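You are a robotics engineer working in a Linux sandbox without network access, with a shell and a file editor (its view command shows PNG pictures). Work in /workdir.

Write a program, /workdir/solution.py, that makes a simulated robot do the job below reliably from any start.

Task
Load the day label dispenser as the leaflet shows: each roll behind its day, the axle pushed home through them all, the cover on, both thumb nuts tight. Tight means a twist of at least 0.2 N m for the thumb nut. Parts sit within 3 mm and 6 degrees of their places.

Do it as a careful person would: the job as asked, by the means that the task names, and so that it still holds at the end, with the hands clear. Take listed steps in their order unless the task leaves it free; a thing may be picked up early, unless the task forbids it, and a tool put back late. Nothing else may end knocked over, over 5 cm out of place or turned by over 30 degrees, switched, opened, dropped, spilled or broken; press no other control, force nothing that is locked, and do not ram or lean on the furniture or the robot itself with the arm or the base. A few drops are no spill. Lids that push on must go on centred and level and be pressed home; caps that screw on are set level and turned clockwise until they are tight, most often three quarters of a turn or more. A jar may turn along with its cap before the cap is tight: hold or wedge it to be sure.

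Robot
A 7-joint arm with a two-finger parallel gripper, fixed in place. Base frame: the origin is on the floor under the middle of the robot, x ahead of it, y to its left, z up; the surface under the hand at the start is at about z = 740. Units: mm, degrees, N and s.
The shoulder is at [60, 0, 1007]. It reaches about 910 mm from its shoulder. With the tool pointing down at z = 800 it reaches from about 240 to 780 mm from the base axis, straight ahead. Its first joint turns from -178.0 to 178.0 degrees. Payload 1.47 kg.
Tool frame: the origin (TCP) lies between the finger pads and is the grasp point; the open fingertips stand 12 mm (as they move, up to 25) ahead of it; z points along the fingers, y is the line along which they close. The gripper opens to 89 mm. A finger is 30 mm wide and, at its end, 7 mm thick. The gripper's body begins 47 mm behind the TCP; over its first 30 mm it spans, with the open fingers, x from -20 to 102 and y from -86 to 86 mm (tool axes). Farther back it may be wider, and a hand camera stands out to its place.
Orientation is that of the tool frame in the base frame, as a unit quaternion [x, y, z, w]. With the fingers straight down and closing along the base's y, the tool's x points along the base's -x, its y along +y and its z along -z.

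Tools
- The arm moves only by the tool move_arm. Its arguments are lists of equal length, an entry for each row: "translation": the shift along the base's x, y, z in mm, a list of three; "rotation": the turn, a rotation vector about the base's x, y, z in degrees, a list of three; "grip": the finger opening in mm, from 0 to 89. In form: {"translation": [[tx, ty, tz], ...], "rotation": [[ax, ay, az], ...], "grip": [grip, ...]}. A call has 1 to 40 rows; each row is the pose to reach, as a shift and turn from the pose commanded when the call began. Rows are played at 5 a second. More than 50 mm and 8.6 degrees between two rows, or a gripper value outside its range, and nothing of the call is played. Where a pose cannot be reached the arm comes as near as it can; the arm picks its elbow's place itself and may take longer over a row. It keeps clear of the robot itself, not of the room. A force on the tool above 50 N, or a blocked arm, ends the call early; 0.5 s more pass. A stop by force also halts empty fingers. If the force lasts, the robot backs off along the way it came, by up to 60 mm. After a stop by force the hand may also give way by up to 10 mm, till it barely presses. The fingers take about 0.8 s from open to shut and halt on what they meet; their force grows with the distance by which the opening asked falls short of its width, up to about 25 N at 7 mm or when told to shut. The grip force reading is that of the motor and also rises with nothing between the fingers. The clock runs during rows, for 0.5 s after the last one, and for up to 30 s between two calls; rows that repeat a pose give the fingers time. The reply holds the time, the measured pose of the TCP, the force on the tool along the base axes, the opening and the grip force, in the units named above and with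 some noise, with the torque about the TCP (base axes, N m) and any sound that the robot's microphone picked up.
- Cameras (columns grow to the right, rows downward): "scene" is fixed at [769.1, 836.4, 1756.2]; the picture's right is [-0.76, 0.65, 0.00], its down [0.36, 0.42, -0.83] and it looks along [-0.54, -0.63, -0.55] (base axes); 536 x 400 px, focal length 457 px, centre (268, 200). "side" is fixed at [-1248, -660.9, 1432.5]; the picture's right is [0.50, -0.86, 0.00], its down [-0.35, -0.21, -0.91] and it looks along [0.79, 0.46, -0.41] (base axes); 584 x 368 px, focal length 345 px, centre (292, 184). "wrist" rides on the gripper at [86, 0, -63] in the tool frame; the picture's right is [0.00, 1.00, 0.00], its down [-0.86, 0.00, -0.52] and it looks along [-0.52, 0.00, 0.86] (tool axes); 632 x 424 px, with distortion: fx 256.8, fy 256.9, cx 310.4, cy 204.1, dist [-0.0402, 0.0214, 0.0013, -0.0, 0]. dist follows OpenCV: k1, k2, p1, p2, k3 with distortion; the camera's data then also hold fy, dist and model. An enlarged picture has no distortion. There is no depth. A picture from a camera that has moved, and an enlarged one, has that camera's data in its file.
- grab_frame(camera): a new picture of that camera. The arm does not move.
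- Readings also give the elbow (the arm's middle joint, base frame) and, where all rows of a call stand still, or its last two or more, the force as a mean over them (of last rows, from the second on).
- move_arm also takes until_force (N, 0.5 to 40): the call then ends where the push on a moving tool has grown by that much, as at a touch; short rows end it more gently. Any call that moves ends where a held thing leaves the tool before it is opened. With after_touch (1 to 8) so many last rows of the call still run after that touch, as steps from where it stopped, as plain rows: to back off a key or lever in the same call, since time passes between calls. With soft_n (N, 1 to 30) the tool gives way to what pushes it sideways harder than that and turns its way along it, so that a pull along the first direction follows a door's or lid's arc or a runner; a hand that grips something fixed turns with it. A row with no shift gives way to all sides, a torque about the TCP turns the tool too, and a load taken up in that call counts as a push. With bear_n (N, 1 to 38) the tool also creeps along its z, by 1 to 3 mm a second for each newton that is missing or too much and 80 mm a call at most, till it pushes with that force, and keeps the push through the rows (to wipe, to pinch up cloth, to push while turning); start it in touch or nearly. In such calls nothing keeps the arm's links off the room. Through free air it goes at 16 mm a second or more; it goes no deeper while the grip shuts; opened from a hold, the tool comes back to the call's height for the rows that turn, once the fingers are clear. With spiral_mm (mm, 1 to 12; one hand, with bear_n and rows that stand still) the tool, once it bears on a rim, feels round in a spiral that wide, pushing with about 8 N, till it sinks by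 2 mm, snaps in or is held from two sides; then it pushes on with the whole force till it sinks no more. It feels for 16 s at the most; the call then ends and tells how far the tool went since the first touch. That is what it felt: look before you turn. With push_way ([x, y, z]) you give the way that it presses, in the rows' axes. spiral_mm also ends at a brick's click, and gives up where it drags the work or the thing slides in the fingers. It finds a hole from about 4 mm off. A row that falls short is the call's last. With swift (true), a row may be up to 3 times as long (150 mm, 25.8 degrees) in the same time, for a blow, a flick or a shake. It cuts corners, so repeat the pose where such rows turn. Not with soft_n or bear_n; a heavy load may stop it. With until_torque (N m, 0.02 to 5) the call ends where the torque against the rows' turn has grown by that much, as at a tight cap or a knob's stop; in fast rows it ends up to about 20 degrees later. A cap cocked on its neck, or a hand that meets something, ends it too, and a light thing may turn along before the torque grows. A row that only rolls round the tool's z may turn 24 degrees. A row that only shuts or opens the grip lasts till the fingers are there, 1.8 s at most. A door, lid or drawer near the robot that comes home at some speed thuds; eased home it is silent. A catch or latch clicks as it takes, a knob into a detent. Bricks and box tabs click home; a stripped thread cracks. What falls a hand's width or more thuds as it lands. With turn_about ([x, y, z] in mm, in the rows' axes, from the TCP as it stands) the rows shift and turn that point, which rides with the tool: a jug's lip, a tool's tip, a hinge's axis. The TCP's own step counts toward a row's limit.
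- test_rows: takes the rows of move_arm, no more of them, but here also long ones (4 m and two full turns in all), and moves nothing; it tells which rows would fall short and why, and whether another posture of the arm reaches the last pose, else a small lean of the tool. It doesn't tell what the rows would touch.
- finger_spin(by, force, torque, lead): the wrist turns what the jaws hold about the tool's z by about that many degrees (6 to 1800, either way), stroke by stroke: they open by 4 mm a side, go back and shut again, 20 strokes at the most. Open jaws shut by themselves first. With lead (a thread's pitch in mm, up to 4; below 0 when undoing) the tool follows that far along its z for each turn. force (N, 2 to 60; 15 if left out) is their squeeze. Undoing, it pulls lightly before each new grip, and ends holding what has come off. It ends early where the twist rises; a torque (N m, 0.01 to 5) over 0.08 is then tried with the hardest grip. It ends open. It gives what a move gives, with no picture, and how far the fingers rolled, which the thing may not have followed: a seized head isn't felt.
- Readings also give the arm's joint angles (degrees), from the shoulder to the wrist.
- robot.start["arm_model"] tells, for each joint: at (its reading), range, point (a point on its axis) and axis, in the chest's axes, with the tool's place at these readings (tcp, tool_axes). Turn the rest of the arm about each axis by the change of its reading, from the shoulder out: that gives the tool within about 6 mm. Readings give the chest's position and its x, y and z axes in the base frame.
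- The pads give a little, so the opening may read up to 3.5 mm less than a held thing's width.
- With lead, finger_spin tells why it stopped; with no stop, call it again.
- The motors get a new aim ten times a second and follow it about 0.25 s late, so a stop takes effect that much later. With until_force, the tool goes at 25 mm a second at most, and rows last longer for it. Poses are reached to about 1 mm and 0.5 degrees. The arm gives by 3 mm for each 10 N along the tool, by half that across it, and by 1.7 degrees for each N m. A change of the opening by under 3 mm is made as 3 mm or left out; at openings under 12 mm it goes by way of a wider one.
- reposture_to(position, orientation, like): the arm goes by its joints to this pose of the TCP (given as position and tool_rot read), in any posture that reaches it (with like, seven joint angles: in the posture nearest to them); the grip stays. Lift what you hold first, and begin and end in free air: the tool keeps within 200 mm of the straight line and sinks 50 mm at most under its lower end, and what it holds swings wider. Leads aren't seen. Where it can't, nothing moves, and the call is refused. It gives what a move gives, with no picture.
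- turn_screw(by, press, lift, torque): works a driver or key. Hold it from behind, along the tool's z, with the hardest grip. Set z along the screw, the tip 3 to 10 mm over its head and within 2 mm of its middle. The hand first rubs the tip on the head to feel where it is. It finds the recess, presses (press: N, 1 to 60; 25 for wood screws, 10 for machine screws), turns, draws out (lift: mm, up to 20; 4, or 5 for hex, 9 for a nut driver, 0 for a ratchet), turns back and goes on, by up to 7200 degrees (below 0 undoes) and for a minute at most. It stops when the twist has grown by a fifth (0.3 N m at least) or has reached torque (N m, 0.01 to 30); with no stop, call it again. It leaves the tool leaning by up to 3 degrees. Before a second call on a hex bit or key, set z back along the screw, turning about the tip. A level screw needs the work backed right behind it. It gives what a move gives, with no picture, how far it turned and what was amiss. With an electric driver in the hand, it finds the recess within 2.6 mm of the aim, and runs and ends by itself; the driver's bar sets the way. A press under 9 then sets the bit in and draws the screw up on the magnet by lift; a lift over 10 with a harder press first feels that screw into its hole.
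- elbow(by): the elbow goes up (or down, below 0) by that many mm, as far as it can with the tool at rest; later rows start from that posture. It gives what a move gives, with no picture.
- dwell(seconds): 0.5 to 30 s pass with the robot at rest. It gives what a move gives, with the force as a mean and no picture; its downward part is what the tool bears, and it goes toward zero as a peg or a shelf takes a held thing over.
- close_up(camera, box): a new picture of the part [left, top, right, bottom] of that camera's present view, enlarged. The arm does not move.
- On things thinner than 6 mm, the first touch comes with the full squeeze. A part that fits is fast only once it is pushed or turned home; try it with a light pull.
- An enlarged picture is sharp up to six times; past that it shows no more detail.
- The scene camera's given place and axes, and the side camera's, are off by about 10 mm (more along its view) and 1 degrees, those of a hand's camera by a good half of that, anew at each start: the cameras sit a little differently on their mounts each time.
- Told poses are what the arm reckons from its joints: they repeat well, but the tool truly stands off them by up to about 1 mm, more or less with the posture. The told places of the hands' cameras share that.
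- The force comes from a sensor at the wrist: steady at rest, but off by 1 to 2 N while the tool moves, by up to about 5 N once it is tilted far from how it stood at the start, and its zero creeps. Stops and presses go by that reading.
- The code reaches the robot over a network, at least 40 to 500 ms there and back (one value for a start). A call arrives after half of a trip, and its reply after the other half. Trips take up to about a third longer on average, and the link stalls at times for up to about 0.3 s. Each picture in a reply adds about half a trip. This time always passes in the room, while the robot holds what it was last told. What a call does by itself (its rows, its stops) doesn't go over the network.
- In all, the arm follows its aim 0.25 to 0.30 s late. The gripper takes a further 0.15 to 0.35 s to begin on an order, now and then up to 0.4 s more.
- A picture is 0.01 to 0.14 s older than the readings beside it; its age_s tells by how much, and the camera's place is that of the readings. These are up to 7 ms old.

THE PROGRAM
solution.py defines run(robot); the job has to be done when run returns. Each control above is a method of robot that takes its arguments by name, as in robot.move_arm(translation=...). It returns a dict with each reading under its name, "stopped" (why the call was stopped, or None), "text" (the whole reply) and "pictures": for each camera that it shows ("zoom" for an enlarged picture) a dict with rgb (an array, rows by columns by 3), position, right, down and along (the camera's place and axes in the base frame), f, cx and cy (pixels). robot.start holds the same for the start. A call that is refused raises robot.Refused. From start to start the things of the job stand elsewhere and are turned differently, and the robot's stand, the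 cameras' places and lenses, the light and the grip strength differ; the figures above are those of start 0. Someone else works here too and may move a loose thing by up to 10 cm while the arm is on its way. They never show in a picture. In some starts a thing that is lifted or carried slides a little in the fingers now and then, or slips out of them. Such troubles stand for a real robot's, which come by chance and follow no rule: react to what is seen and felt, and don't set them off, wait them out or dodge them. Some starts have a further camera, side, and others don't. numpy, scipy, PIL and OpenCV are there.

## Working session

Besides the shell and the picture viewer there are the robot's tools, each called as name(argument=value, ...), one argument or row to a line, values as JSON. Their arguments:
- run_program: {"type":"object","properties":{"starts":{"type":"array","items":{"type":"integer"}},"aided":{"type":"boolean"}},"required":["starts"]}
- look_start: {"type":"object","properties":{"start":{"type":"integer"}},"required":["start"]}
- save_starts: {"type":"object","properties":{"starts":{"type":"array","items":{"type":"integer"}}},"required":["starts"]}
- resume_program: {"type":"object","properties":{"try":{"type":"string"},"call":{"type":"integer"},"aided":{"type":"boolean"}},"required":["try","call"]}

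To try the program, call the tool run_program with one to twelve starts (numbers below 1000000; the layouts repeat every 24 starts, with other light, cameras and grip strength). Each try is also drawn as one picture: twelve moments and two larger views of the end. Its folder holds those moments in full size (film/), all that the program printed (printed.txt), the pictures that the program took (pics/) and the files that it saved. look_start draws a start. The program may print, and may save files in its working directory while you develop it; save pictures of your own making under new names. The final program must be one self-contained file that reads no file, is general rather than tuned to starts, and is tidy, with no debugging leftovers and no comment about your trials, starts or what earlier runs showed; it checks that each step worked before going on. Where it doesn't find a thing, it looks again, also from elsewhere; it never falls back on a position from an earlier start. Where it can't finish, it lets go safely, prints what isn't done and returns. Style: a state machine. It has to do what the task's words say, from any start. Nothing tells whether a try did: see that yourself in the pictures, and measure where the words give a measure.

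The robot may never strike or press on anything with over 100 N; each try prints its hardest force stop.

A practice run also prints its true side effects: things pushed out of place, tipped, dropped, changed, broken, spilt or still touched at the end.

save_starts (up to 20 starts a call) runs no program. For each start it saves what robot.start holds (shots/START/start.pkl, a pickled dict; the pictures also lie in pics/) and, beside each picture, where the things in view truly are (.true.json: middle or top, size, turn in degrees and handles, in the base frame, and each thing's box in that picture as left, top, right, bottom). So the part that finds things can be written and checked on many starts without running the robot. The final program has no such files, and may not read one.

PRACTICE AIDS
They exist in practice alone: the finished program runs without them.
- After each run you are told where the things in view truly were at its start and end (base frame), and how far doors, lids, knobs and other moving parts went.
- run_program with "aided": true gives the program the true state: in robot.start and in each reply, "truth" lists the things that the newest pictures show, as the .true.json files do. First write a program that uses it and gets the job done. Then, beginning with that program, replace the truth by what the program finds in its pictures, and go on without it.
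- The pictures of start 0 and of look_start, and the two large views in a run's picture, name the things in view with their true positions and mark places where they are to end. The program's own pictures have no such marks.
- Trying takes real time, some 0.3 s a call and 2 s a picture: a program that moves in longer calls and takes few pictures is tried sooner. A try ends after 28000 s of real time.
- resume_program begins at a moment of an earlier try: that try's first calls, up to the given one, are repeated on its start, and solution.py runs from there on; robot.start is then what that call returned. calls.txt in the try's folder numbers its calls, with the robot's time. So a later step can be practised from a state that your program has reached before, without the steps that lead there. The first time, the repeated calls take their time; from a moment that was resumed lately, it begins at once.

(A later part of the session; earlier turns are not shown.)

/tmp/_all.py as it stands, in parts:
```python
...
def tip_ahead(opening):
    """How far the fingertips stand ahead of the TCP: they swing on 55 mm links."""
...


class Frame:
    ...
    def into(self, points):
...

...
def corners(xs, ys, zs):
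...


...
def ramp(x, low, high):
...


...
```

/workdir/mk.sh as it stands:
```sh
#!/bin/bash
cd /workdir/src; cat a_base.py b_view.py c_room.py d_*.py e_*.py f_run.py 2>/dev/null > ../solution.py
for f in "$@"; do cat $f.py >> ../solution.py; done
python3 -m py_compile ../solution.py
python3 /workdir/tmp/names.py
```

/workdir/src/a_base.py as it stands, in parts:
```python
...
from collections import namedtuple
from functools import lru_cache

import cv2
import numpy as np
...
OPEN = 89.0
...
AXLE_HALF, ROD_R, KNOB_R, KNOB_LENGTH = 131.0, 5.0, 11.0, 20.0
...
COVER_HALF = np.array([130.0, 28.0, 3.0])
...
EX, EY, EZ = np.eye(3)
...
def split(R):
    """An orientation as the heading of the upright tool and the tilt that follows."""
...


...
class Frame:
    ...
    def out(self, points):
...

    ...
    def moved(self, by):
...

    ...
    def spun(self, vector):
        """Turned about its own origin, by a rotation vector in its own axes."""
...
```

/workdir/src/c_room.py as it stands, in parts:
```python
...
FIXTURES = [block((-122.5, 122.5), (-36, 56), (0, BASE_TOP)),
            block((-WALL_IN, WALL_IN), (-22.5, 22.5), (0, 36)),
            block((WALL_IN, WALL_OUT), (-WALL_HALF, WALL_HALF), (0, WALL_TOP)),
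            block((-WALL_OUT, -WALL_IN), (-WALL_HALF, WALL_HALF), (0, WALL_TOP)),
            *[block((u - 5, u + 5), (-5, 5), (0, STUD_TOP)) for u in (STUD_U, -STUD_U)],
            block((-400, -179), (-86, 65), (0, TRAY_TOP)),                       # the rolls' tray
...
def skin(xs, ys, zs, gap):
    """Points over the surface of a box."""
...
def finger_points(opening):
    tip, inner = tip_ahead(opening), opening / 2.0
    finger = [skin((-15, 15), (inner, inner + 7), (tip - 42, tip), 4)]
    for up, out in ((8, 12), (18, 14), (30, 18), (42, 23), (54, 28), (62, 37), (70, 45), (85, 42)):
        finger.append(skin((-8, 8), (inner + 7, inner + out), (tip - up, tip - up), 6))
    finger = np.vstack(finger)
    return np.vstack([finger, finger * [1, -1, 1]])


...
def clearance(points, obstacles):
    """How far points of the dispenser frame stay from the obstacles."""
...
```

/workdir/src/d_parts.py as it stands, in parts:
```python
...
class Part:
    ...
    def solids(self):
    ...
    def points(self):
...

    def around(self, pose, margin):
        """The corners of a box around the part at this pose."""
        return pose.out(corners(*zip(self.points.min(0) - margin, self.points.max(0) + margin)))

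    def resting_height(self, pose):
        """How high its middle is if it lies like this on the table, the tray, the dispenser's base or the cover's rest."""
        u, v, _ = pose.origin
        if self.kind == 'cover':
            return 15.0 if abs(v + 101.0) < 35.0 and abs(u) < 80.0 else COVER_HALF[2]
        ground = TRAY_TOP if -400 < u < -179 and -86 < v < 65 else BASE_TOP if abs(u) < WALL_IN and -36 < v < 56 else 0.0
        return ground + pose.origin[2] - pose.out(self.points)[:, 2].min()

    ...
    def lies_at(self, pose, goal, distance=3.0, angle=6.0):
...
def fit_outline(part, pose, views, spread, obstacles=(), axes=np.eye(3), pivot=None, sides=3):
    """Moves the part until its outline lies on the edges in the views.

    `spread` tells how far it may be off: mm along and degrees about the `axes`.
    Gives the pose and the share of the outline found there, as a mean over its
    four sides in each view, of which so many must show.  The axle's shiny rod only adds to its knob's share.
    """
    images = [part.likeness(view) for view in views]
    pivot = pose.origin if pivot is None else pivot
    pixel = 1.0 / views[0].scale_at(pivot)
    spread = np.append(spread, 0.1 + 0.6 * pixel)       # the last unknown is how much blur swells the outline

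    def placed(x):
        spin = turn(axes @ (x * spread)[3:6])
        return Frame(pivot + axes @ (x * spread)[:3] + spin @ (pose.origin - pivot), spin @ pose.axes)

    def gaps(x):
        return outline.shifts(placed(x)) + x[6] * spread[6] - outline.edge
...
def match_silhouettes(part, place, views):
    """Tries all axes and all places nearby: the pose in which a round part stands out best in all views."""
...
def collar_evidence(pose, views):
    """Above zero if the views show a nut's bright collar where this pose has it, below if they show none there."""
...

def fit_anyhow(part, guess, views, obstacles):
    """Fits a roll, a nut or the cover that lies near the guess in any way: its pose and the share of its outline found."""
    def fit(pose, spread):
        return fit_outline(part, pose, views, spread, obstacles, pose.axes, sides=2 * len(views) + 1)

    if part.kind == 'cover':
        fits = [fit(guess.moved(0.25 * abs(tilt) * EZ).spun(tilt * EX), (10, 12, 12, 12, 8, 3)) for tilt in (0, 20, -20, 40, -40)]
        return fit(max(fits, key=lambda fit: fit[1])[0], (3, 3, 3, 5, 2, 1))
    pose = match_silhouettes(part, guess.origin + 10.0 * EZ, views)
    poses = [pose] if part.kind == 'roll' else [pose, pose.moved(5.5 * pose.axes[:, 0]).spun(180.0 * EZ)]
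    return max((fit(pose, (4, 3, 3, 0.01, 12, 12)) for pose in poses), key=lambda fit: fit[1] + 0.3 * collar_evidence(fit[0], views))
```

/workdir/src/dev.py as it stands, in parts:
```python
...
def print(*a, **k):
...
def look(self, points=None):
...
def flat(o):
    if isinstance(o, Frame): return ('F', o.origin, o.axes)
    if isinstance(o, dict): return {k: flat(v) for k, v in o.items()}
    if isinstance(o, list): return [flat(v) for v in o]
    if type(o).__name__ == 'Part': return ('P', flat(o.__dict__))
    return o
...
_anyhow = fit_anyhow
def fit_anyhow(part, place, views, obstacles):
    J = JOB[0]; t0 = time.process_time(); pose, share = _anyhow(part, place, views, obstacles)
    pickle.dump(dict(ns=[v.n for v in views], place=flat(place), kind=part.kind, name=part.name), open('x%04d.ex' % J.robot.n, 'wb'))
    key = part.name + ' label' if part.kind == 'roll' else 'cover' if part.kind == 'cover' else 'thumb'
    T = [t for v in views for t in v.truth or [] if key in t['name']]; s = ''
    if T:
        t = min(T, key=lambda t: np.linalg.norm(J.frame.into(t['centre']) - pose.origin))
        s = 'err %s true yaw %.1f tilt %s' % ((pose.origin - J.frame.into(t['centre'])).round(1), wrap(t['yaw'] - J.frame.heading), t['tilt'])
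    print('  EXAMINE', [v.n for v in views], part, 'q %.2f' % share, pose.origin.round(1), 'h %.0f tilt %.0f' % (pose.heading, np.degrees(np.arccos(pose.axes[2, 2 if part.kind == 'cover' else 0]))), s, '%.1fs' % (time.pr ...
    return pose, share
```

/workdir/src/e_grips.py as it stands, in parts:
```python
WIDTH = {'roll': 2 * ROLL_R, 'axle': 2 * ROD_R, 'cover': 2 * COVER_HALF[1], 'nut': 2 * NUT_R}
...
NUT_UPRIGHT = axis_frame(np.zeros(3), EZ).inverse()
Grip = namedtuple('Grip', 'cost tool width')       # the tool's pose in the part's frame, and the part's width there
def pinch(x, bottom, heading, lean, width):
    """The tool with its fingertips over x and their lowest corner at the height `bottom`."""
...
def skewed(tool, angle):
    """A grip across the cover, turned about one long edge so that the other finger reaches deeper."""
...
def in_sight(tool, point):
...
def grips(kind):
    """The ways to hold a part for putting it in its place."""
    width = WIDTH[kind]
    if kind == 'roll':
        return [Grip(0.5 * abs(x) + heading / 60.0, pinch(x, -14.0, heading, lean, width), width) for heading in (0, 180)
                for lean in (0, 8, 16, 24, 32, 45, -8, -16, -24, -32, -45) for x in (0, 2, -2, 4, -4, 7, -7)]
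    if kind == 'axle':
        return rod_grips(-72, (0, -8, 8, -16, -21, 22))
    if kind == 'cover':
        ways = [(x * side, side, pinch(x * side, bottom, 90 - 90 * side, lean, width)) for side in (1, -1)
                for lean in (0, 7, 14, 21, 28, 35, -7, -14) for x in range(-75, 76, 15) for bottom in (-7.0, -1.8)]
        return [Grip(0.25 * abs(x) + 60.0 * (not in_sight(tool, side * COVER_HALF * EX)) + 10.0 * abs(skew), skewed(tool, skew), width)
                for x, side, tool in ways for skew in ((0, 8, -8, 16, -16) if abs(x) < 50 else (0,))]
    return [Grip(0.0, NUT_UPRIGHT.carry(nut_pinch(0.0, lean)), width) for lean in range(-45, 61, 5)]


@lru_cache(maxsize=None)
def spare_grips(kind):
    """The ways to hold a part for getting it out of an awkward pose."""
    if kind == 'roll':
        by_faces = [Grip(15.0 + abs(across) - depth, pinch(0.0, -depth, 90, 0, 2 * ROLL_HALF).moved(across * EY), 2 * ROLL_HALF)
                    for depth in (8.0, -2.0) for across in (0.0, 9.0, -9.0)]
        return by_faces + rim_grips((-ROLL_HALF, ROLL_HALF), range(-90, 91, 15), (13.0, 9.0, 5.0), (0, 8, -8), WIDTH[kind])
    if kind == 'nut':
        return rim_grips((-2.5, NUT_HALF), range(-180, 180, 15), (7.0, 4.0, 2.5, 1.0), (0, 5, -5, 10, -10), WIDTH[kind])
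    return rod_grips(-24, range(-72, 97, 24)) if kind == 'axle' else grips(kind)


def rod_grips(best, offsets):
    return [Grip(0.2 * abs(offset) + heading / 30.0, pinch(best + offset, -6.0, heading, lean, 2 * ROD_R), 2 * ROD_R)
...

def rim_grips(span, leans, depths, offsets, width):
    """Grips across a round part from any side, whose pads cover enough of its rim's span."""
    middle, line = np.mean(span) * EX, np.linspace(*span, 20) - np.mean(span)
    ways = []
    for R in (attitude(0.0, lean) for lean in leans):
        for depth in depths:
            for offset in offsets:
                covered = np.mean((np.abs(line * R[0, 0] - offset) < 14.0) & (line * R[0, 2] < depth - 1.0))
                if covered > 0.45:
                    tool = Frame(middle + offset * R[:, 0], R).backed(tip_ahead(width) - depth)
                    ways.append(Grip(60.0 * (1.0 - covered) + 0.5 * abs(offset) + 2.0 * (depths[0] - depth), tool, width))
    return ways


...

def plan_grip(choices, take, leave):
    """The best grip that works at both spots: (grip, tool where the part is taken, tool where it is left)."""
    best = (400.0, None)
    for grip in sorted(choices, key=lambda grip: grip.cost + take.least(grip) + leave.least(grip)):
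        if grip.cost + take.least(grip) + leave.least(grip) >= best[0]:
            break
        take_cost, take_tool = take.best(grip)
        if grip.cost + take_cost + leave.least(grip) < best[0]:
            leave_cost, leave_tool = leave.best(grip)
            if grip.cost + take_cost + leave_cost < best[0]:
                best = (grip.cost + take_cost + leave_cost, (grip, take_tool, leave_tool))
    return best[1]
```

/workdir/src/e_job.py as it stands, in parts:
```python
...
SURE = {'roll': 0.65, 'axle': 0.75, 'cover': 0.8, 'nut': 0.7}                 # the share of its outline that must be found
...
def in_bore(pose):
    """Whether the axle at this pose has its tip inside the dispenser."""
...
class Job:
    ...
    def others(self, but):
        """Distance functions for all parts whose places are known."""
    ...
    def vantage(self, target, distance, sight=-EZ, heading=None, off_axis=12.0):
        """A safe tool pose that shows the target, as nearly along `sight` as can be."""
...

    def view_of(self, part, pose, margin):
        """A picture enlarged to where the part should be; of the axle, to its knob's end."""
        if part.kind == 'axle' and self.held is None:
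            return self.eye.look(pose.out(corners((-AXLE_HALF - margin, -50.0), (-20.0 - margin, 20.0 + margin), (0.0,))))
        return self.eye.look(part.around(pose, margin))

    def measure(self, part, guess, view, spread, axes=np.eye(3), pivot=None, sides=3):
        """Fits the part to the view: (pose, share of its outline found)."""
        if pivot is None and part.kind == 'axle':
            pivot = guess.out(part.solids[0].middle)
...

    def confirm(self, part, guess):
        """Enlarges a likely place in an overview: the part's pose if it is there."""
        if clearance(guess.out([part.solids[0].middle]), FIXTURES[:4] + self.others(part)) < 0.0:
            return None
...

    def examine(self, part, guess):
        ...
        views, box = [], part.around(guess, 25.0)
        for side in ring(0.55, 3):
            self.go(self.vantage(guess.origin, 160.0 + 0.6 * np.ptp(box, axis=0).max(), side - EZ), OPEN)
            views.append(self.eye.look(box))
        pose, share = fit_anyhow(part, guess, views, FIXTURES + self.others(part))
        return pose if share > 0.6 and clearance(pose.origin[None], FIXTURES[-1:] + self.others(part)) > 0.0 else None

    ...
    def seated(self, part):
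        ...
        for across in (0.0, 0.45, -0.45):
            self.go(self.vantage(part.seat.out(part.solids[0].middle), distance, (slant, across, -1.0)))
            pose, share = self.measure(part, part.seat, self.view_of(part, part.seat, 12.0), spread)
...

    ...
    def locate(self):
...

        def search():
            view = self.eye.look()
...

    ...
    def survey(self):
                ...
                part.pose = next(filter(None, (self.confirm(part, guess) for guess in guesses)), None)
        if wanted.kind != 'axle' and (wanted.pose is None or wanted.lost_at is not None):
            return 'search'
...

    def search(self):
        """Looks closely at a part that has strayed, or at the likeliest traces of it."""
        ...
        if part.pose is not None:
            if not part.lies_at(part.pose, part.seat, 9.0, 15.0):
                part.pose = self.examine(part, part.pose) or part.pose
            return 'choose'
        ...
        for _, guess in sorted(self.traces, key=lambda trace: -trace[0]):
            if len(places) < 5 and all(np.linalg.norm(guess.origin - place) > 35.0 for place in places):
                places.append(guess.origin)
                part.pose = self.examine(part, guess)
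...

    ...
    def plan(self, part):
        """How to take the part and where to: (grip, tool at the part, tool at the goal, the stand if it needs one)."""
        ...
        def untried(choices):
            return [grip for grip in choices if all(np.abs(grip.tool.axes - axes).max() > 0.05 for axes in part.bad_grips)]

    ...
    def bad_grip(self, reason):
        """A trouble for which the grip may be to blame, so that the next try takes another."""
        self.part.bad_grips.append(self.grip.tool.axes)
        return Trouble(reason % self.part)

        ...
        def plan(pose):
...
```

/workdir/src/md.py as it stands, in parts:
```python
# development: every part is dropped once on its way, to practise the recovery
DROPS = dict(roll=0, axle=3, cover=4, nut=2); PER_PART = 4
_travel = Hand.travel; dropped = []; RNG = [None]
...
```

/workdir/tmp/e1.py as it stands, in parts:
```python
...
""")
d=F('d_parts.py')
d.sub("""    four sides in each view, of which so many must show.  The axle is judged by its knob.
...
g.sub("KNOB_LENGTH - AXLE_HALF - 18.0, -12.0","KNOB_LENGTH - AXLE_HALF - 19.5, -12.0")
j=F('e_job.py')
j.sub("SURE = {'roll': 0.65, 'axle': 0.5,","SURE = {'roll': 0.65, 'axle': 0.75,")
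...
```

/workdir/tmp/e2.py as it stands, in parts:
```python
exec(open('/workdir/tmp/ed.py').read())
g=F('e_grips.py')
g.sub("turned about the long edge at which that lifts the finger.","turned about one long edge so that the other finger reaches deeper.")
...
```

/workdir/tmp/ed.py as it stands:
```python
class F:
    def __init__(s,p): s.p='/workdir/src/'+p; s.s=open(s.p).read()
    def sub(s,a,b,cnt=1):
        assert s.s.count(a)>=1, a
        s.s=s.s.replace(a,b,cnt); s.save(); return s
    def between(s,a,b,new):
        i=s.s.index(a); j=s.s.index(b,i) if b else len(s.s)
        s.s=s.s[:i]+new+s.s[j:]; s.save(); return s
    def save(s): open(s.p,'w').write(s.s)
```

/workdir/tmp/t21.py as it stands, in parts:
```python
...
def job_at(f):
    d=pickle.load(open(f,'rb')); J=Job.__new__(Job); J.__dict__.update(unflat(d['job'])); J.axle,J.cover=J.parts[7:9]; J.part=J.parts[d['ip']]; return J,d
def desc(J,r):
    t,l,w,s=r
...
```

View /workdir/tmp/a.png

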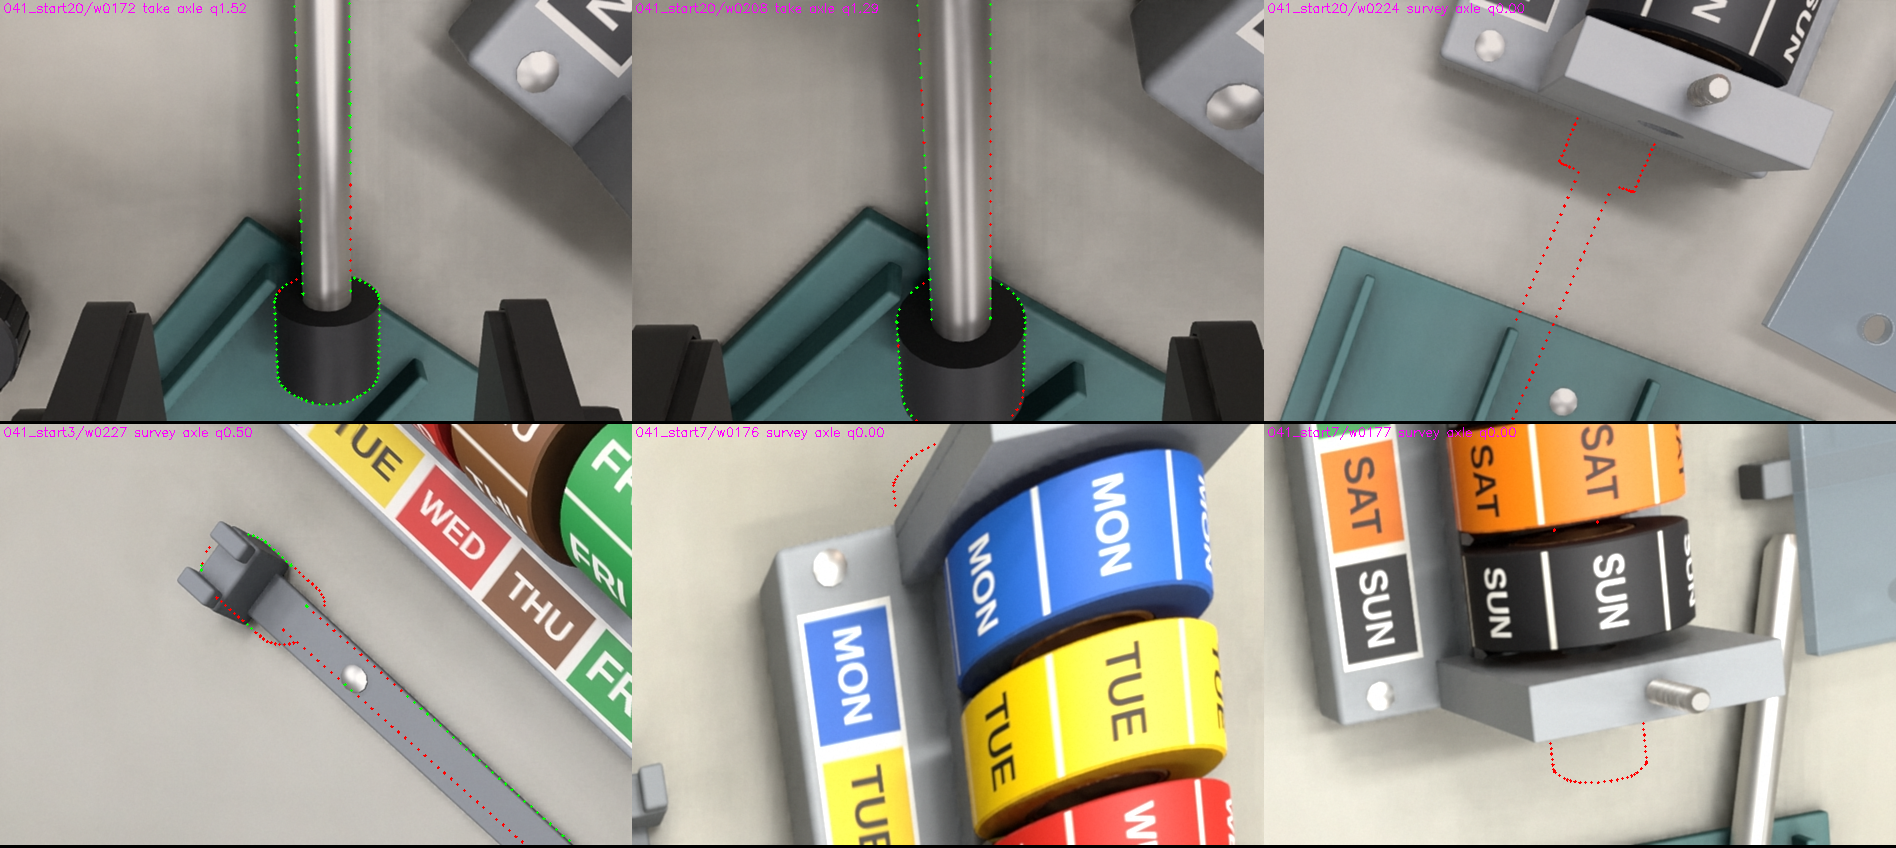

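```bash
cd /workdir && cat > tmp/e3.py <<'EOF'
exec(open('/workdir/tmp/ed.py').read())
c=F('c_room.py')
c.sub("""        finger.append(skin((-8, 8), (inner + 7, inner + out), (tip - up, tip - up), 6))""",
"""        knuckle = 0.1 * (OPEN - opening) * ramp(up, 42.0, 62.0)
        finger.append(skin((-8, 8), (inner + 7, inner + out + knuckle), (tip - up, tip - up), 6))""")
g=F('e_grips.py')
g.between("    if kind == 'axle':\n        return rod_grips(-72","    return [Grip(0.0, NUT_UPRIGHT","""    if kind == 'axle':
        return rod_grips(-72, (0, -8, 8, -16, -21, 22), (6.0,))
    if kind == 'cover':
        return edge_grips(range(-75, 76, 15), (0, 7, 14, 21, 28, 35, -7, -14))
""")
g.between("    return rod_grips(-24,","def rim_grips",'''    if kind == 'axle':
        return rod_grips(-24, range(-72, 97, 24), (6.0, 3.0))
    return grips(kind) + edge_grips([side * x for side in (1, -1) for x in range(110, 139, 4)], (0, 14, 28, -14))


def rod_grips(best, offsets, depths):
    return [Grip(0.2 * abs(offset) + heading / 30.0 + 5.0 * (depths[0] - depth),
                 pinch(best + offset, -depth, heading, lean, 2 * ROD_R), 2 * ROD_R)
            for heading in (0, 180) for lean in (0, 8, 16, 24, 32, 40, 48, 56, -8, -16, -24) for offset in offsets for depth in depths
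            if best + offset - 0.4 * abs(lean) > KNOB_LENGTH - AXLE_HALF + 17.5]


def edge_grips(offsets, leans):
    """Grips across the cover, best near its middle and with the camera seeing one end."""
    ways = []
    for side, x, lean, bottom in product((1, -1), offsets, leans, (-7.0, -1.8)):
        tool = pinch(x * side, bottom, 90 - 90 * side, lean, WIDTH['cover'])
        cost = 0.25 * abs(x) + 3.0 * max(abs(x) - 115.0, 0.0) + 60.0 * (not in_sight(tool, side * COVER_HALF * EX))
        ways += [Grip(cost + 6.0 * abs(skew), skewed(tool, skew), WIDTH['cover']) for skew in (0, 8, -8, 16, -16)]
    return ways


''')
g.sub('''def plan_grip(''','''def resembles(kind, grip, other):
    """Whether two grips would run into the same things."""
    if kind in ('axle', 'cover'):
        return abs(grip.tool.origin[0] - other.tool.origin[0]) < 25.0
    return np.abs(grip.tool.axes - other.tool.axes).max() < 0.05


def plan_grip(''')
F('a_base.py').sub("from functools import lru_cache\n","from functools import lru_cache\nfrom itertools import product\n")
d=F('d_parts.py')
d.between("def fit_anyhow(",None,'''def fit_anyhow(part, guess, views, obstacles):
    """Fits a part that lies near the guess in any way: its pose and the share of its outline found."""
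    def fit(pose, spread):
        return fit_outline(part, pose, views, spread, obstacles, pose.axes, sides=2 * len(views) + 1)

    if part.kind == 'axle':
        fits = [fit(guess.moved(height * EZ), (12, 12, 8, 0.01, 6, 4)) for height in (0.0, 8.0, 16.0)]
        return fit(max(fits, key=lambda fit: fit[1])[0], (3, 3, 3, 0.01, 2, 2))
    if part.kind == 'cover':
        fits = [fit(guess.moved(0.25 * abs(tilt) * EZ).spun(tilt * EX), (10, 12, 12, 12, 8, 3)) for tilt in (0, 20, -20, 40, -40)]
        return fit(max(fits, key=lambda fit: fit[1])[0], (3, 3, 3, 5, 2, 1))
    pose = match_silhouettes(part, guess.origin + 10.0 * EZ, views)
    poses = [pose] if part.kind == 'roll' else [pose, pose.moved(5.5 * pose.axes[:, 0]).spun(180.0 * EZ)]
    return max((fit(pose, (4, 3, 3, 0.01, 12, 12)) for pose in poses), key=lambda fit: fit[1] + 0.3 * collar_evidence(fit[0], views))
''')
d.sub("    pivot = pose.origin if pivot is None else pivot\n","    pivot = part.focus(pose) if pivot is None else pivot\n")
d.between("    def around(self, pose, margin):","    def resting_height",'''    def focus(self, pose):
        """The point by which it is looked at: its middle, or that of the axle's knob."""
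        return pose.out(self.solids[0].middle if self.kind == 'axle' else np.zeros(3))

    def around(self, pose, margin):
        """The corners of a box around the part at this pose; of the axle, around its knob's end."""
        if self.kind == 'axle':
            return pose.out(corners((-AXLE_HALF - margin, -50.0), (-20.0 - margin, 20.0 + margin), (0.0,)))
        return pose.out(corners(*zip(self.points.min(0) - margin, self.points.max(0) + margin)))

''')
j=F('e_job.py')
j.between("    def view_of(self, part, pose, margin):","    def confirm(",'''    def view_of(self, part, pose, margin):
        """A picture enlarged to where the part should be."""
        return self.eye.look(part.around(pose, margin))

    def measure(self, part, guess, view, spread, axes=np.eye(3), pivot=None, sides=3):
        """Fits the part to the view: (pose, share of its outline found)."""
        return fit_outline(part, guess, [view], spread, FIXTURES + self.others(part), axes, pivot, sides)

''')
j.sub("clearance(guess.out([part.solids[0].middle]), FIXTURES[:4]","clearance(part.focus(guess)[None], FIXTURES[:4]")
j.sub("self.vantage(part.seat.out(part.solids[0].middle), distance","self.vantage(part.focus(part.seat), distance")
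j.sub("self.vantage(guess.origin, 160.0","self.vantage(box.mean(0), 160.0")
j.sub("return pose if share > 0.6 and clearance(pose.origin[None]","return pose if share > SURE[part.kind] - 0.1 and clearance(pose.origin[None]")
j.between("        if wanted.kind != 'axle' and (wanted.pose","    def search(","""        return 'search' if wanted.pose is None or wanted.lost_at is not None else 'choose'

""")
j.sub("""            if not part.lies_at(part.pose, part.seat, 9.0, 15.0):
                part.pose = self.examine""","""            if not (in_bore(part.pose) if part is self.axle else part.lies_at(part.pose, part.seat, 9.0, 15.0)):
                part.pose = self.examine""")
j.sub("""all(np.linalg.norm(guess.origin - place) > 35.0 for place in places):
                places.append(guess.origin)""","""all(np.linalg.norm(part.focus(guess) - place) > 35.0 for place in places):
                places.append(part.focus(guess))""")
j.sub("if all(np.abs(grip.tool.axes - axes).max() > 0.05 for axes in part.bad_grips)]","if not any(resembles(kind, grip, bad) for bad in part.bad_grips)]")
j.sub("self.part.bad_grips.append(self.grip.tool.axes)","self.part.bad_grips.append(self.grip)")
v=F('dev.py')
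v.sub("if type(o).__name__ == 'Part': return ('P', flat(o.__dict__))","if type(o).__name__ == 'Part': return ('P', flat(dict(o.__dict__, bad_grips=[])))")
v.sub("else 'cover' if part.kind == 'cover' else 'thumb'","else part.kind if part.kind != 'nut' else 'thumb'")
EOF
python3 tmp/e3.py && ./mk.sh dev md
cat > tmp/t25.py <<'EOF'
exec(open('tmp/t21.py').read().split("def desc")[0])
for a in sys.argv[1:]:
    r=a.replace('_','_start'); seen=[]
    for f in sorted(glob.glob('runs/%s/c*.ck'%r)):
        J,d=job_at(f)
        if d['state']!='take' or J.part.kind not in ('cover',): continue
        if any(np.linalg.norm(J.part.pose.origin-s)<3 for s in seen): continue
        seen.append(J.part.pose.origin)
        for p in J.parts: p.bad_grips=[]
        t0=time.process_time()
        try:
            g,t,l,s=J.plan(J.part); s='cost %.0f grip %s z %s take %s stand %s'%(g.cost,g.tool.origin.round(0),g.tool.axes[:,2].round(2),t.axes[:,2].round(2),None if s is None else s.origin)
        except Trouble as e: s=str(e)
        print(f[5:-3],J.part,J.part.pose.origin.round(0),J.part.pose.axes[:,2],s,'%.1fs'%(time.process_time()-t0))
EOF
python3 tmp/t25.py 041_12 041_20 041_3 041_7
```

```text
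041_start12/c0312 cover [ -33. -113.   15.] [-0. -0.  1.] cost 11 grip [45.  0. 15.] z [ 0.  0. -1.] take [ 0.  0. -1.] stand None 0.5s
041_start12/c0338 cover [  -6. -133.   16.] [ 0.   -0.01  1.  ] cost 11 grip [45.  0. 15.] z [ 0.  0. -1.] take [-0.    0.01 -1.  ] stand None 0.5s
041_start12/c0364 cover [-20. -72.  16.] [ 0.   -0.01  1.  ] cost 38 grip [-123.    0.   23.] z [ 0.24 -0.   -0.97] take [ 0.24  0.   -0.97] stand [   0. -101.   15.] 3.9s
041_start20/c0370 cover [-33. -94.  15.] [0. 0. 1.] cost 11 grip [40.  0. 23.] z [ 0.24  0.   -0.97] take [ 0.24 -0.03 -0.97] stand None 0.5s
041_start20/c0407 cover [-30. -97.  16.] [-0.  0.  1.] cost 11 grip [40.  0. 23.] z [ 0.24  0.   -0.97] take [ 0.24 -0.04 -0.97] stand None 0.5s
041_start20/c0445 cover [ -5. -72.  16.] [-0.   -0.01  1.  ] cost 112 grip [-127.    0.   23.] z [ 0.24  0.   -0.97] take [ 0.24  0.02 -0.97] stand [   0. -101.   15.] 2.6s
041_start3/c0348 cover [ 76. -84.  16.] [-0. -0.  1.] cost 11 grip [-45.   0.  20.] z [ 0.  0. -1.] take [ 0.  0. -1.] stand None 0.5s
041_start3/c0376 cover [ 31. -80.  16.] [0. 0. 1.] cost 11 grip [45.  0. 20.] z [ 0.  0. -1.] take [-0. -0. -1.] stand None 0.5s
041_start3/c0409 cover [  10. -102.   16.] [ 0. -0.  1.] cost 11 grip [-45.   0.  15.] z [ 0.  0. -1.] take [-0.  0. -1.] stand None 0.5s
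041_start3/c0462 cover [ 11. -63.  15.] [0.   0.36 0.93] cost 78 grip [135.   0.  23.] z [-0.24  0.   -0.97] take [-0.24 -0.35 -0.91] stand [   0. -101.   15.] 3.5s
041_start7/c0333 cover [  -1. -103.   15.] [-0.01  0.    1.  ] cost 11 grip [45.  0. 15.] z [ 0.  0. -1.] take [ 0.01 -0.   -1.  ] stand None 0.5s
041_start7/c0363 cover [  -1. -108.   16.] [0. 0. 1.] cost 11 grip [45.  0. 15.] z [ 0.  0. -1.] take [-0. -0. -1.] stand None 0.5s
041_start7/c0419 cover [  5. -63.  14.] [0.   0.36 0.93] cost 138 grip [-139.    2.   19.] z [ 0.24 -0.14 -0.96] take [-0.24 -0.22 -0.94] stand [   0. -101.   15.] 4.5s
```

```bash
cd /workdir && cat > tmp/e4.py <<'EOF'
exec(open('/workdir/tmp/ed.py').read())
g=F('e_grips.py')
g.between("def edge_grips(","def rim_grips",'''def edge_grips(offsets, leans):
    """Grips across the cover, best near its middle, with much of the pads on it and the camera seeing one end."""
    edge = np.outer(np.arange(-COVER_HALF[0], COVER_HALF[0]), EX) + EZ
    ways = []
    for side, x, lean, bottom in product((1, -1), offsets, leans, (-7.0, -1.8)):
        tool = pinch(x * side, bottom, 90 - 90 * side, lean, WIDTH['cover'])
        across, _, depth = tool.into(edge).T
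        covered = np.sum((np.abs(across) < 15.0) & (depth < tip_ahead(WIDTH['cover'])))
        cost = 0.25 * abs(x) + 3.0 * max(18.0 - covered, 0.0) + 60.0 * (not in_sight(tool, side * COVER_HALF * EX))
        if covered > 5:
            ways += [Grip(cost + 6.0 * abs(skew), skewed(tool, skew), WIDTH['cover']) for skew in (0, 8, -8, 16, -16)]
    return ways


''')
EOF
python3 tmp/e4.py && sed -i 's/PER_PART = 4/PER_PART = 5/' src/md.py && ./mk.sh dev md; python3 tmp/t25.py 041_12 041_20 041_3 041_7; for s in 3 7 20 12; do grep -m1 -B1 "STATE take axle" runs/041_start$s/log.txt | head -1; done
```

```text
041_start12/c0312 cover [ -33. -113.   15.] [-0. -0.  1.] cost 11 grip [45.  0. 15.] z [ 0.  0. -1.] take [ 0.  0. -1.] stand None 0.6s
041_start12/c0338 cover [  -6. -133.   16.] [ 0.   -0.01  1.  ] cost 11 grip [45.  0. 15.] z [ 0.  0. -1.] take [-0.    0.01 -1.  ] stand None 0.6s
041_start12/c0364 cover [-20. -72.  16.] [ 0.   -0.01  1.  ] cost 30 grip [-127.    0.   18.] z [ 0.24 -0.   -0.97] take [ 0.24  0.   -0.97] stand [   0. -101.   15.] 4.2s
041_start20/c0370 cover [-33. -94.  15.] [0. 0. 1.] cost 11 grip [40.  0. 18.] z [ 0.24  0.   -0.97] take [ 0.24 -0.03 -0.97] stand None 0.5s
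041_start20/c0407 cover [-30. -97.  16.] [-0.  0.  1.] cost 11 grip [40.  0. 18.] z [ 0.24  0.   -0.97] take [ 0.24 -0.04 -0.97] stand None 0.5s
041_start20/c0445 cover [ -5. -72.  16.] [-0.   -0.01  1.  ] cost 114 grip [-134.    0.   20.] z [ 0.  0. -1.] take [ 0.    0.01 -1.  ] stand [   0. -101.   15.] 2.8s
041_start3/c0348 cover [ 76. -84.  16.] [-0. -0.  1.] cost 11 grip [-45.   0.  20.] z [ 0.  0. -1.] take [ 0.  0. -1.] stand None 0.6s
041_start3/c0376 cover [ 31. -80.  16.] [0. 0. 1.] cost 11 grip [45.  0. 20.] z [ 0.  0. -1.] take [-0. -0. -1.] stand None 0.6s
041_start3/c0409 cover [  10. -102.   16.] [ 0. -0.  1.] cost 11 grip [-45.   0.  15.] z [ 0.  0. -1.] take [-0.  0. -1.] stand None 0.5s
041_start3/c0462 cover [ 11. -63.  15.] [0.   0.36 0.93] cost 106 grip [134.  -2.  16.] z [ 0.    0.14 -0.99] take [-0.   -0.22 -0.97] stand [   0. -101.   15.] 3.9s
041_start7/c0333 cover [  -1. -103.   15.] [-0.01  0.    1.  ] cost 11 grip [45.  0. 15.] z [ 0.  0. -1.] take [ 0.01 -0.   -1.  ] stand None 0.5s
041_start7/c0363 cover [  -1. -108.   16.] [0. 0. 1.] cost 11 grip [45.  0. 15.] z [ 0.  0. -1.] take [-0. -0. -1.] stand None 0.5s
041_start7/c0419 cover [  5. -63.  14.] [0.   0.36 0.93] the cover cannot be reached where it lies 5.6s
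CHECKPOINT take 151 320.3
CHECKPOINT take 151 358.1
CHECKPOINT take 148 373.8
CHECKPOINT take 149 309.8
```

```bash
cd /workdir && sed -i 's/range(110, 139, 4)/range(110, 139, 3)/' src/e_grips.py && sed -i 's/dict(roll=0, axle=3, cover=4, nut=2)/dict(roll=0, axle=3, cover=3, nut=2)/' src/md.py && ./mk.sh dev md
```

```text
(no output)
```

run_program(
  starts=[5,10,16,20,7,3],
  aided=true,
)

```text
start 5: the program ran to its end; ended at 841 s after 400 calls; force stops 0; side effects: none; picture: runs/042_start5/film.png
truly, at the start (base frame, mm): blue label roll middle [161.0, -646.0, 770.0], turned -45.0 degrees; yellow label roll middle [281.0, -647.0, 770.0], turned -45.0 degrees; red label roll middle [121.0, -685.0, 770.0], turned -45.0 degrees; brown label roll middle [240.0, -567.0, 770.0], turned -45.0 degrees; green label roll middle [202.0, -726.0, 770.0], turned -45.0 degrees; orange label roll middle [200.0, -606.0, 770.0], turned -45.0 degrees; black label roll middle [242.0, -687.0, 770.0], turned -45.0 degrees; axle rod middle [300.0, -226.0, 748.0], turned -71.0 degrees; clear cover middle [551.0, -414.0, 752.0], turned -128.0 degrees; thumb nut middle [149.0, -499.0, 748.0], turned -159.0 degrees; thumb nut middle [78.0, -441.0, 748.0], turned -156.0 degrees; day label leaflet middle [583.0, -687.0, 873.0], turned -134.0 degrees; bearing ring middle [629.0, -148.0, 745.0], turned -135.0 degrees; spacer sleeve middle [700.0, -219.0, 752.0], turned -135.0 degrees
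truly, at the end (base frame, mm): blue label roll middle [475.0, -379.0, 786.0], turned -45.0 degrees; yellow label roll middle [452.0, -401.0, 786.0], turned -45.0 degrees; red label roll middle [431.0, -423.0, 786.0], turned -45.0 degrees; brown label roll middle [409.0, -445.0, 786.0], turned -45.0 degrees; green label roll middle [387.0, -467.0, 786.0], turned -45.0 degrees; orange label roll middle [365.0, -488.0, 786.0], turned -45.0 degrees; black label roll middle [343.0, -510.0, 786.0], turned -45.0 degrees; axle rod middle [219.0, -491.0, 752.0], turned -99.0 degrees; clear cover middle [551.0, -414.0, 752.0], turned -128.0 degrees; thumb nut middle [149.0, -499.0, 748.0], turned -159.0 degrees; thumb nut middle [78.0, -441.0, 748.0], turned -156.0 degrees; day label leaflet middle [583.0, -687.0, 873.0], turned -134.0 degrees

start 10: the program ran to its end; ended at 2381 s after 1176 calls; force stops 0; side effects: none; picture: runs/042_start10/film.png
truly, at the start (base frame, mm): blue label roll middle [570.0, -343.0, 770.0], turned 0.0 degrees; yellow label roll middle [656.0, -259.0, 770.0], turned 0.0 degrees; red label roll middle [570.0, -399.0, 770.0], turned 0.0 degrees; brown label roll middle [570.0, -231.0, 770.0], turned 0.0 degrees; green label roll middle [656.0, -371.0, 770.0], turned 0.0 degrees; orange label roll middle [570.0, -287.0, 770.0], turned 0.0 degrees; black label roll middle [656.0, -315.0, 770.0], turned 0.0 degrees; axle rod middle [466.0, -81.0, 748.0], turned -59.0 degrees; clear cover middle [707.0, -25.0, 755.0], turned -90.0 degrees; thumb nut middle [496.0, -246.0, 748.0], turned -110.0 degrees; thumb nut middle [502.0, -316.0, 748.0], turned -64.0 degrees
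truly, at the end (base frame, mm): blue label roll middle [605.0, 68.0, 786.0], turned 0.0 degrees; yellow label roll middle [603.0, 37.0, 786.0], turned 0.0 degrees; red label roll middle [604.0, 6.0, 786.0], turned 0.0 degrees; brown label roll middle [603.0, -25.0, 786.0], turned 0.0 degrees; green label roll middle [603.0, -56.0, 786.0], turned 0.0 degrees; orange label roll middle [605.0, -87.0, 786.0], turned 0.0 degrees; black label roll middle [603.0, -117.0, 786.0], turned 0.0 degrees; axle rod middle [605.0, -38.0, 785.0], turned -90.0 degrees; clear cover middle [605.0, -25.0, 821.0], turned -90.0 degrees; thumb nut middle [605.0, 92.0, 838.0], turned -35.0 degrees; thumb nut middle [605.0, -142.0, 838.0], turned -1.0 degrees; day label leaflet middle [881.0, -29.0, 873.0], turned -83.0 degrees

start 16: the program ran to its end; ended at 2338 s after 1134 calls; force stops 0; side effects: dl nut1 on the floor; picture: runs/042_start16/film.png
truly, at the start (base frame, mm): blue label roll middle [161.0, -646.0, 770.0], turned -45.0 degrees; yellow label roll middle [281.0, -647.0, 770.0], turned -45.0 degrees; red label roll middle [121.0, -685.0, 770.0], turned -45.0 degrees; brown label roll middle [240.0, -567.0, 770.0], turned -45.0 degrees; green label roll middle [202.0, -726.0, 770.0], turned -45.0 degrees; orange label roll middle [200.0, -606.0, 770.0], turned -45.0 degrees; black label roll middle [242.0, -687.0, 770.0], turned -45.0 degrees; axle rod middle [260.0, -389.0, 748.0], turned 83.0 degrees; clear cover middle [510.0, -486.0, 755.0], turned -134.0 degrees; thumb nut middle [185.0, -529.0, 748.0], turned -169.0 degrees; thumb nut middle [117.0, -573.0, 748.0], turned -102.0 degrees
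truly, at the end (base frame, mm): blue label roll middle [474.0, -379.0, 786.0], turned -44.0 degrees; yellow label roll middle [454.0, -402.0, 786.0], turned -44.0 degrees; red label roll middle [432.0, -422.0, 786.0], turned -44.0 degrees; brown label roll middle [410.0, -446.0, 786.0], turned -45.0 degrees; green label roll middle [388.0, -466.0, 786.0], turned -45.0 degrees; orange label roll middle [365.0, -488.0, 786.0], turned -45.0 degrees; black label roll middle [343.0, -510.0, 786.0], turned -45.0 degrees; axle rod middle [401.0, -455.0, 785.0], turned -134.0 degrees; clear cover middle [410.0, -446.0, 821.0], turned -135.0 degrees; thumb nut middle [493.0, -363.0, 838.0], turned -146.0 degrees; thumb nut middle [-1818.0, -146.0, 14.0], turned -68.0 degrees; day label leaflet middle [599.0, -653.0, 873.0], turned -142.0 degrees
skipped SUN nut 1131

start 20: the program ran to its end; ended at 918 s after 394 calls; force stops 0; side effects: none; picture: runs/042_start20/film.png
truly, at the start (base frame, mm): blue label roll middle [457.0, 29.0, 770.0], turned -90.0 degrees; yellow label roll middle [541.0, -57.0, 770.0], turned -90.0 degrees; red label roll middle [401.0, 29.0, 770.0], turned -90.0 degrees; brown label roll middle [569.0, 29.0, 770.0], turned -90.0 degrees; green label roll middle [429.0, -57.0, 770.0], turned -90.0 degrees; orange label roll middle [513.0, 29.0, 770.0], turned -90.0 degrees; black label roll middle [485.0, -57.0, 770.0], turned -90.0 degrees; axle rod middle [805.0, 207.0, 750.0], turned -117.0 degrees; clear cover middle [741.0, -99.0, 755.0], turned 174.0 degrees; thumb nut middle [541.0, 146.0, 748.0], turned -178.0 degrees; thumb nut middle [540.0, 94.0, 748.0], turned 175.0 degrees; day label leaflet middle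 [671.0, -265.0, 873.0], turned 178.0 degrees
truly, at the end (base frame, mm): blue label roll middle [869.0, -4.0, 786.0], turned -90.0 degrees; yellow label roll middle [838.0, -4.0, 786.0], turned -90.0 degrees; red label roll middle [807.0, -4.0, 786.0], turned -90.0 degrees; brown label roll middle [776.0, -4.0, 786.0], turned -90.0 degrees; green label roll middle [745.0, -4.0, 786.0], turned -90.0 degrees; orange label roll middle [713.0, -4.0, 786.0], turned -90.0 degrees; black label roll middle [683.0, -4.0, 786.0], turned -90.0 degrees; axle rod middle [714.0, 167.0, 748.0], turned -150.0 degrees; clear cover middle [741.0, -99.0, 755.0], turned 174.0 degrees; thumb nut middle [526.0, 214.0, 748.0], turned -176.0 degrees; thumb nut middle [501.0, 206.0, 748.0], turned 94.0 degrees; day label leaflet middle [671.0, -265.0, 873.0], turned 178.0 degrees; bearing ring middle [1140.0, 50.0, 745.0], turned 180.0 degrees

start 7: the program ran to its end; ended at 749 s after 389 calls; force stops 0; side effects: none; picture: runs/042_start7/film.png
truly, at the start (base frame, mm): blue label roll middle [570.0, -243.0, 770.0], turned 0.0 degrees; yellow label roll middle [656.0, -159.0, 770.0], turned 0.0 degrees; red label roll middle [570.0, -299.0, 770.0], turned 0.0 degrees; brown label roll middle [570.0, -131.0, 770.0], turned 0.0 degrees; green label roll middle [656.0, -271.0, 770.0], turned 0.0 degrees; orange label roll middle [570.0, -187.0, 770.0], turned 0.0 degrees; black label roll middle [656.0, -215.0, 770.0], turned 0.0 degrees; axle rod middle [429.0, 25.0, 748.0], turned 128.0 degrees; clear cover middle [707.0, 75.0, 755.0], turned -90.0 degrees; thumb nut middle [388.0, -124.0, 748.0], turned -84.0 degrees; thumb nut middle [499.0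, -236.0, 748.0], turned -75.0 degrees
truly, at the end (base frame, mm): blue label roll middle [603.0, 168.0, 786.0], turned 0.0 degrees; yellow label roll middle [603.0, 137.0, 786.0], turned 0.0 degrees; red label roll middle [603.0, 105.0, 786.0], turned 0.0 degrees; brown label roll middle [603.0, 75.0, 786.0], turned 0.0 degrees; green label roll middle [603.0, 44.0, 786.0], turned 0.0 degrees; orange label roll middle [603.0, 13.0, 786.0], turned 0.0 degrees; black label roll middle [603.0, -18.0, 786.0], turned 0.0 degrees; axle rod middle [619.0, -142.0, 753.0], turned -108.0 degrees; clear cover middle [723.0, 74.0, 755.0], turned -78.0 degrees; thumb nut middle [388.0, -124.0, 748.0], turned -84.0 degrees; thumb nut middle [499.0, -236.0, 748.0], turned -75.0 degrees; day label leaflet middle [881.0, -53.0, 873.0], turned -85.0 degrees
skipped axle 365
skipped cover 388

start 3: the program crashed; ended at 1216 s after 793 calls; force stops 0; side effects: none; picture: runs/042_start3/film.png
truly, at the start (base frame, mm): blue label roll middle [161.0, -646.0, 770.0], turned -45.0 degrees; yellow label roll middle [281.0, -647.0, 770.0], turned -45.0 degrees; red label roll middle [121.0, -685.0, 770.0], turned -45.0 degrees; brown label roll middle [240.0, -567.0, 770.0], turned -45.0 degrees; green label roll middle [202.0, -726.0, 770.0], turned -45.0 degrees; orange label roll middle [200.0, -606.0, 770.0], turned -45.0 degrees; black label roll middle [241.0, -687.0, 770.0], turned -45.0 degrees; axle rod middle [225.0, -376.0, 748.0], turned -135.0 degrees; clear cover middle [523.0, -451.0, 755.0], turned -136.0 degrees; thumb nut middle [224.0, -493.0, 748.0], turned -160.0 degrees; thumb nut middle [151.0, -535.0, 748.0], turned -132.0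 degrees
truly, at the end (base frame, mm): blue label roll middle [474.0, -379.0, 786.0], turned -45.0 degrees; yellow label roll middle [452.0, -401.0, 786.0], turned -45.0 degrees; red label roll middle [430.0, -423.0, 786.0], turned -45.0 degrees; brown label roll middle [409.0, -444.0, 786.0], turned -45.0 degrees; green label roll middle [389.0, -469.0, 786.0], turned 134.0 degrees; orange label roll middle [365.0, -488.0, 786.0], turned -45.0 degrees; black label roll middle [344.0, -510.0, 786.0], turned -45.0 degrees; axle rod middle [246.0, -561.0, 761.0], turned -130.0 degrees; clear cover middle [410.0, -445.0, 821.0], turned -135.0 degrees; thumb nut middle [451.0, -394.0, 832.0], turned -135.0 degrees; thumb nut middle [493.0, -363.0, 838.0], turned 174.0 degrees; day label leaflet middle [560.0, -675.0, 873.0], turned -135.0 degrees
skipped axle 456
skipped SUN nut 771
skipped None 793
Traceback (most recent call last):
  File "solution.py", line 2107, in run
    last, state = state, getattr(J, state)()
                         ~~~~~~~~~~~~~~~~~^^
  File "solution.py", line 1512, in locate
    hand.travel(hand.route(p, attitude(first + offset, 25.0), p[2]), OPEN)
    ~~~~~~~~~~~^^^^^^^^^^^^^^^^^^^^^^^^^^^^^^^^^^^^^^^^^^^^^^^^^^^^^^^^^^^
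  File "solution.py", line 2094, in travel
    return _travel(self, legs, grip)
  File "solution.py", line 291, in travel
    raise Trouble('the arm was stopped on its way: %s' % (self.reply['stopped'] or 'out of reach'))
<run_path>.Trouble: the arm was stopped on its way: out of reach

During handling of the above exception, another exception occurred:

Traceback (most recent call last):
  File "solution.py", line 2114, in run
    print('SKIPPED', J.part); say('skipped', J.part, robot.n); J.draw_up(); J.part.done = True; state = 'choose'
                                                                            ^^^^^^^^^^^
AttributeError: 'NoneType' object has no attribute 'done' and no __dict__ for setting new attributes
```

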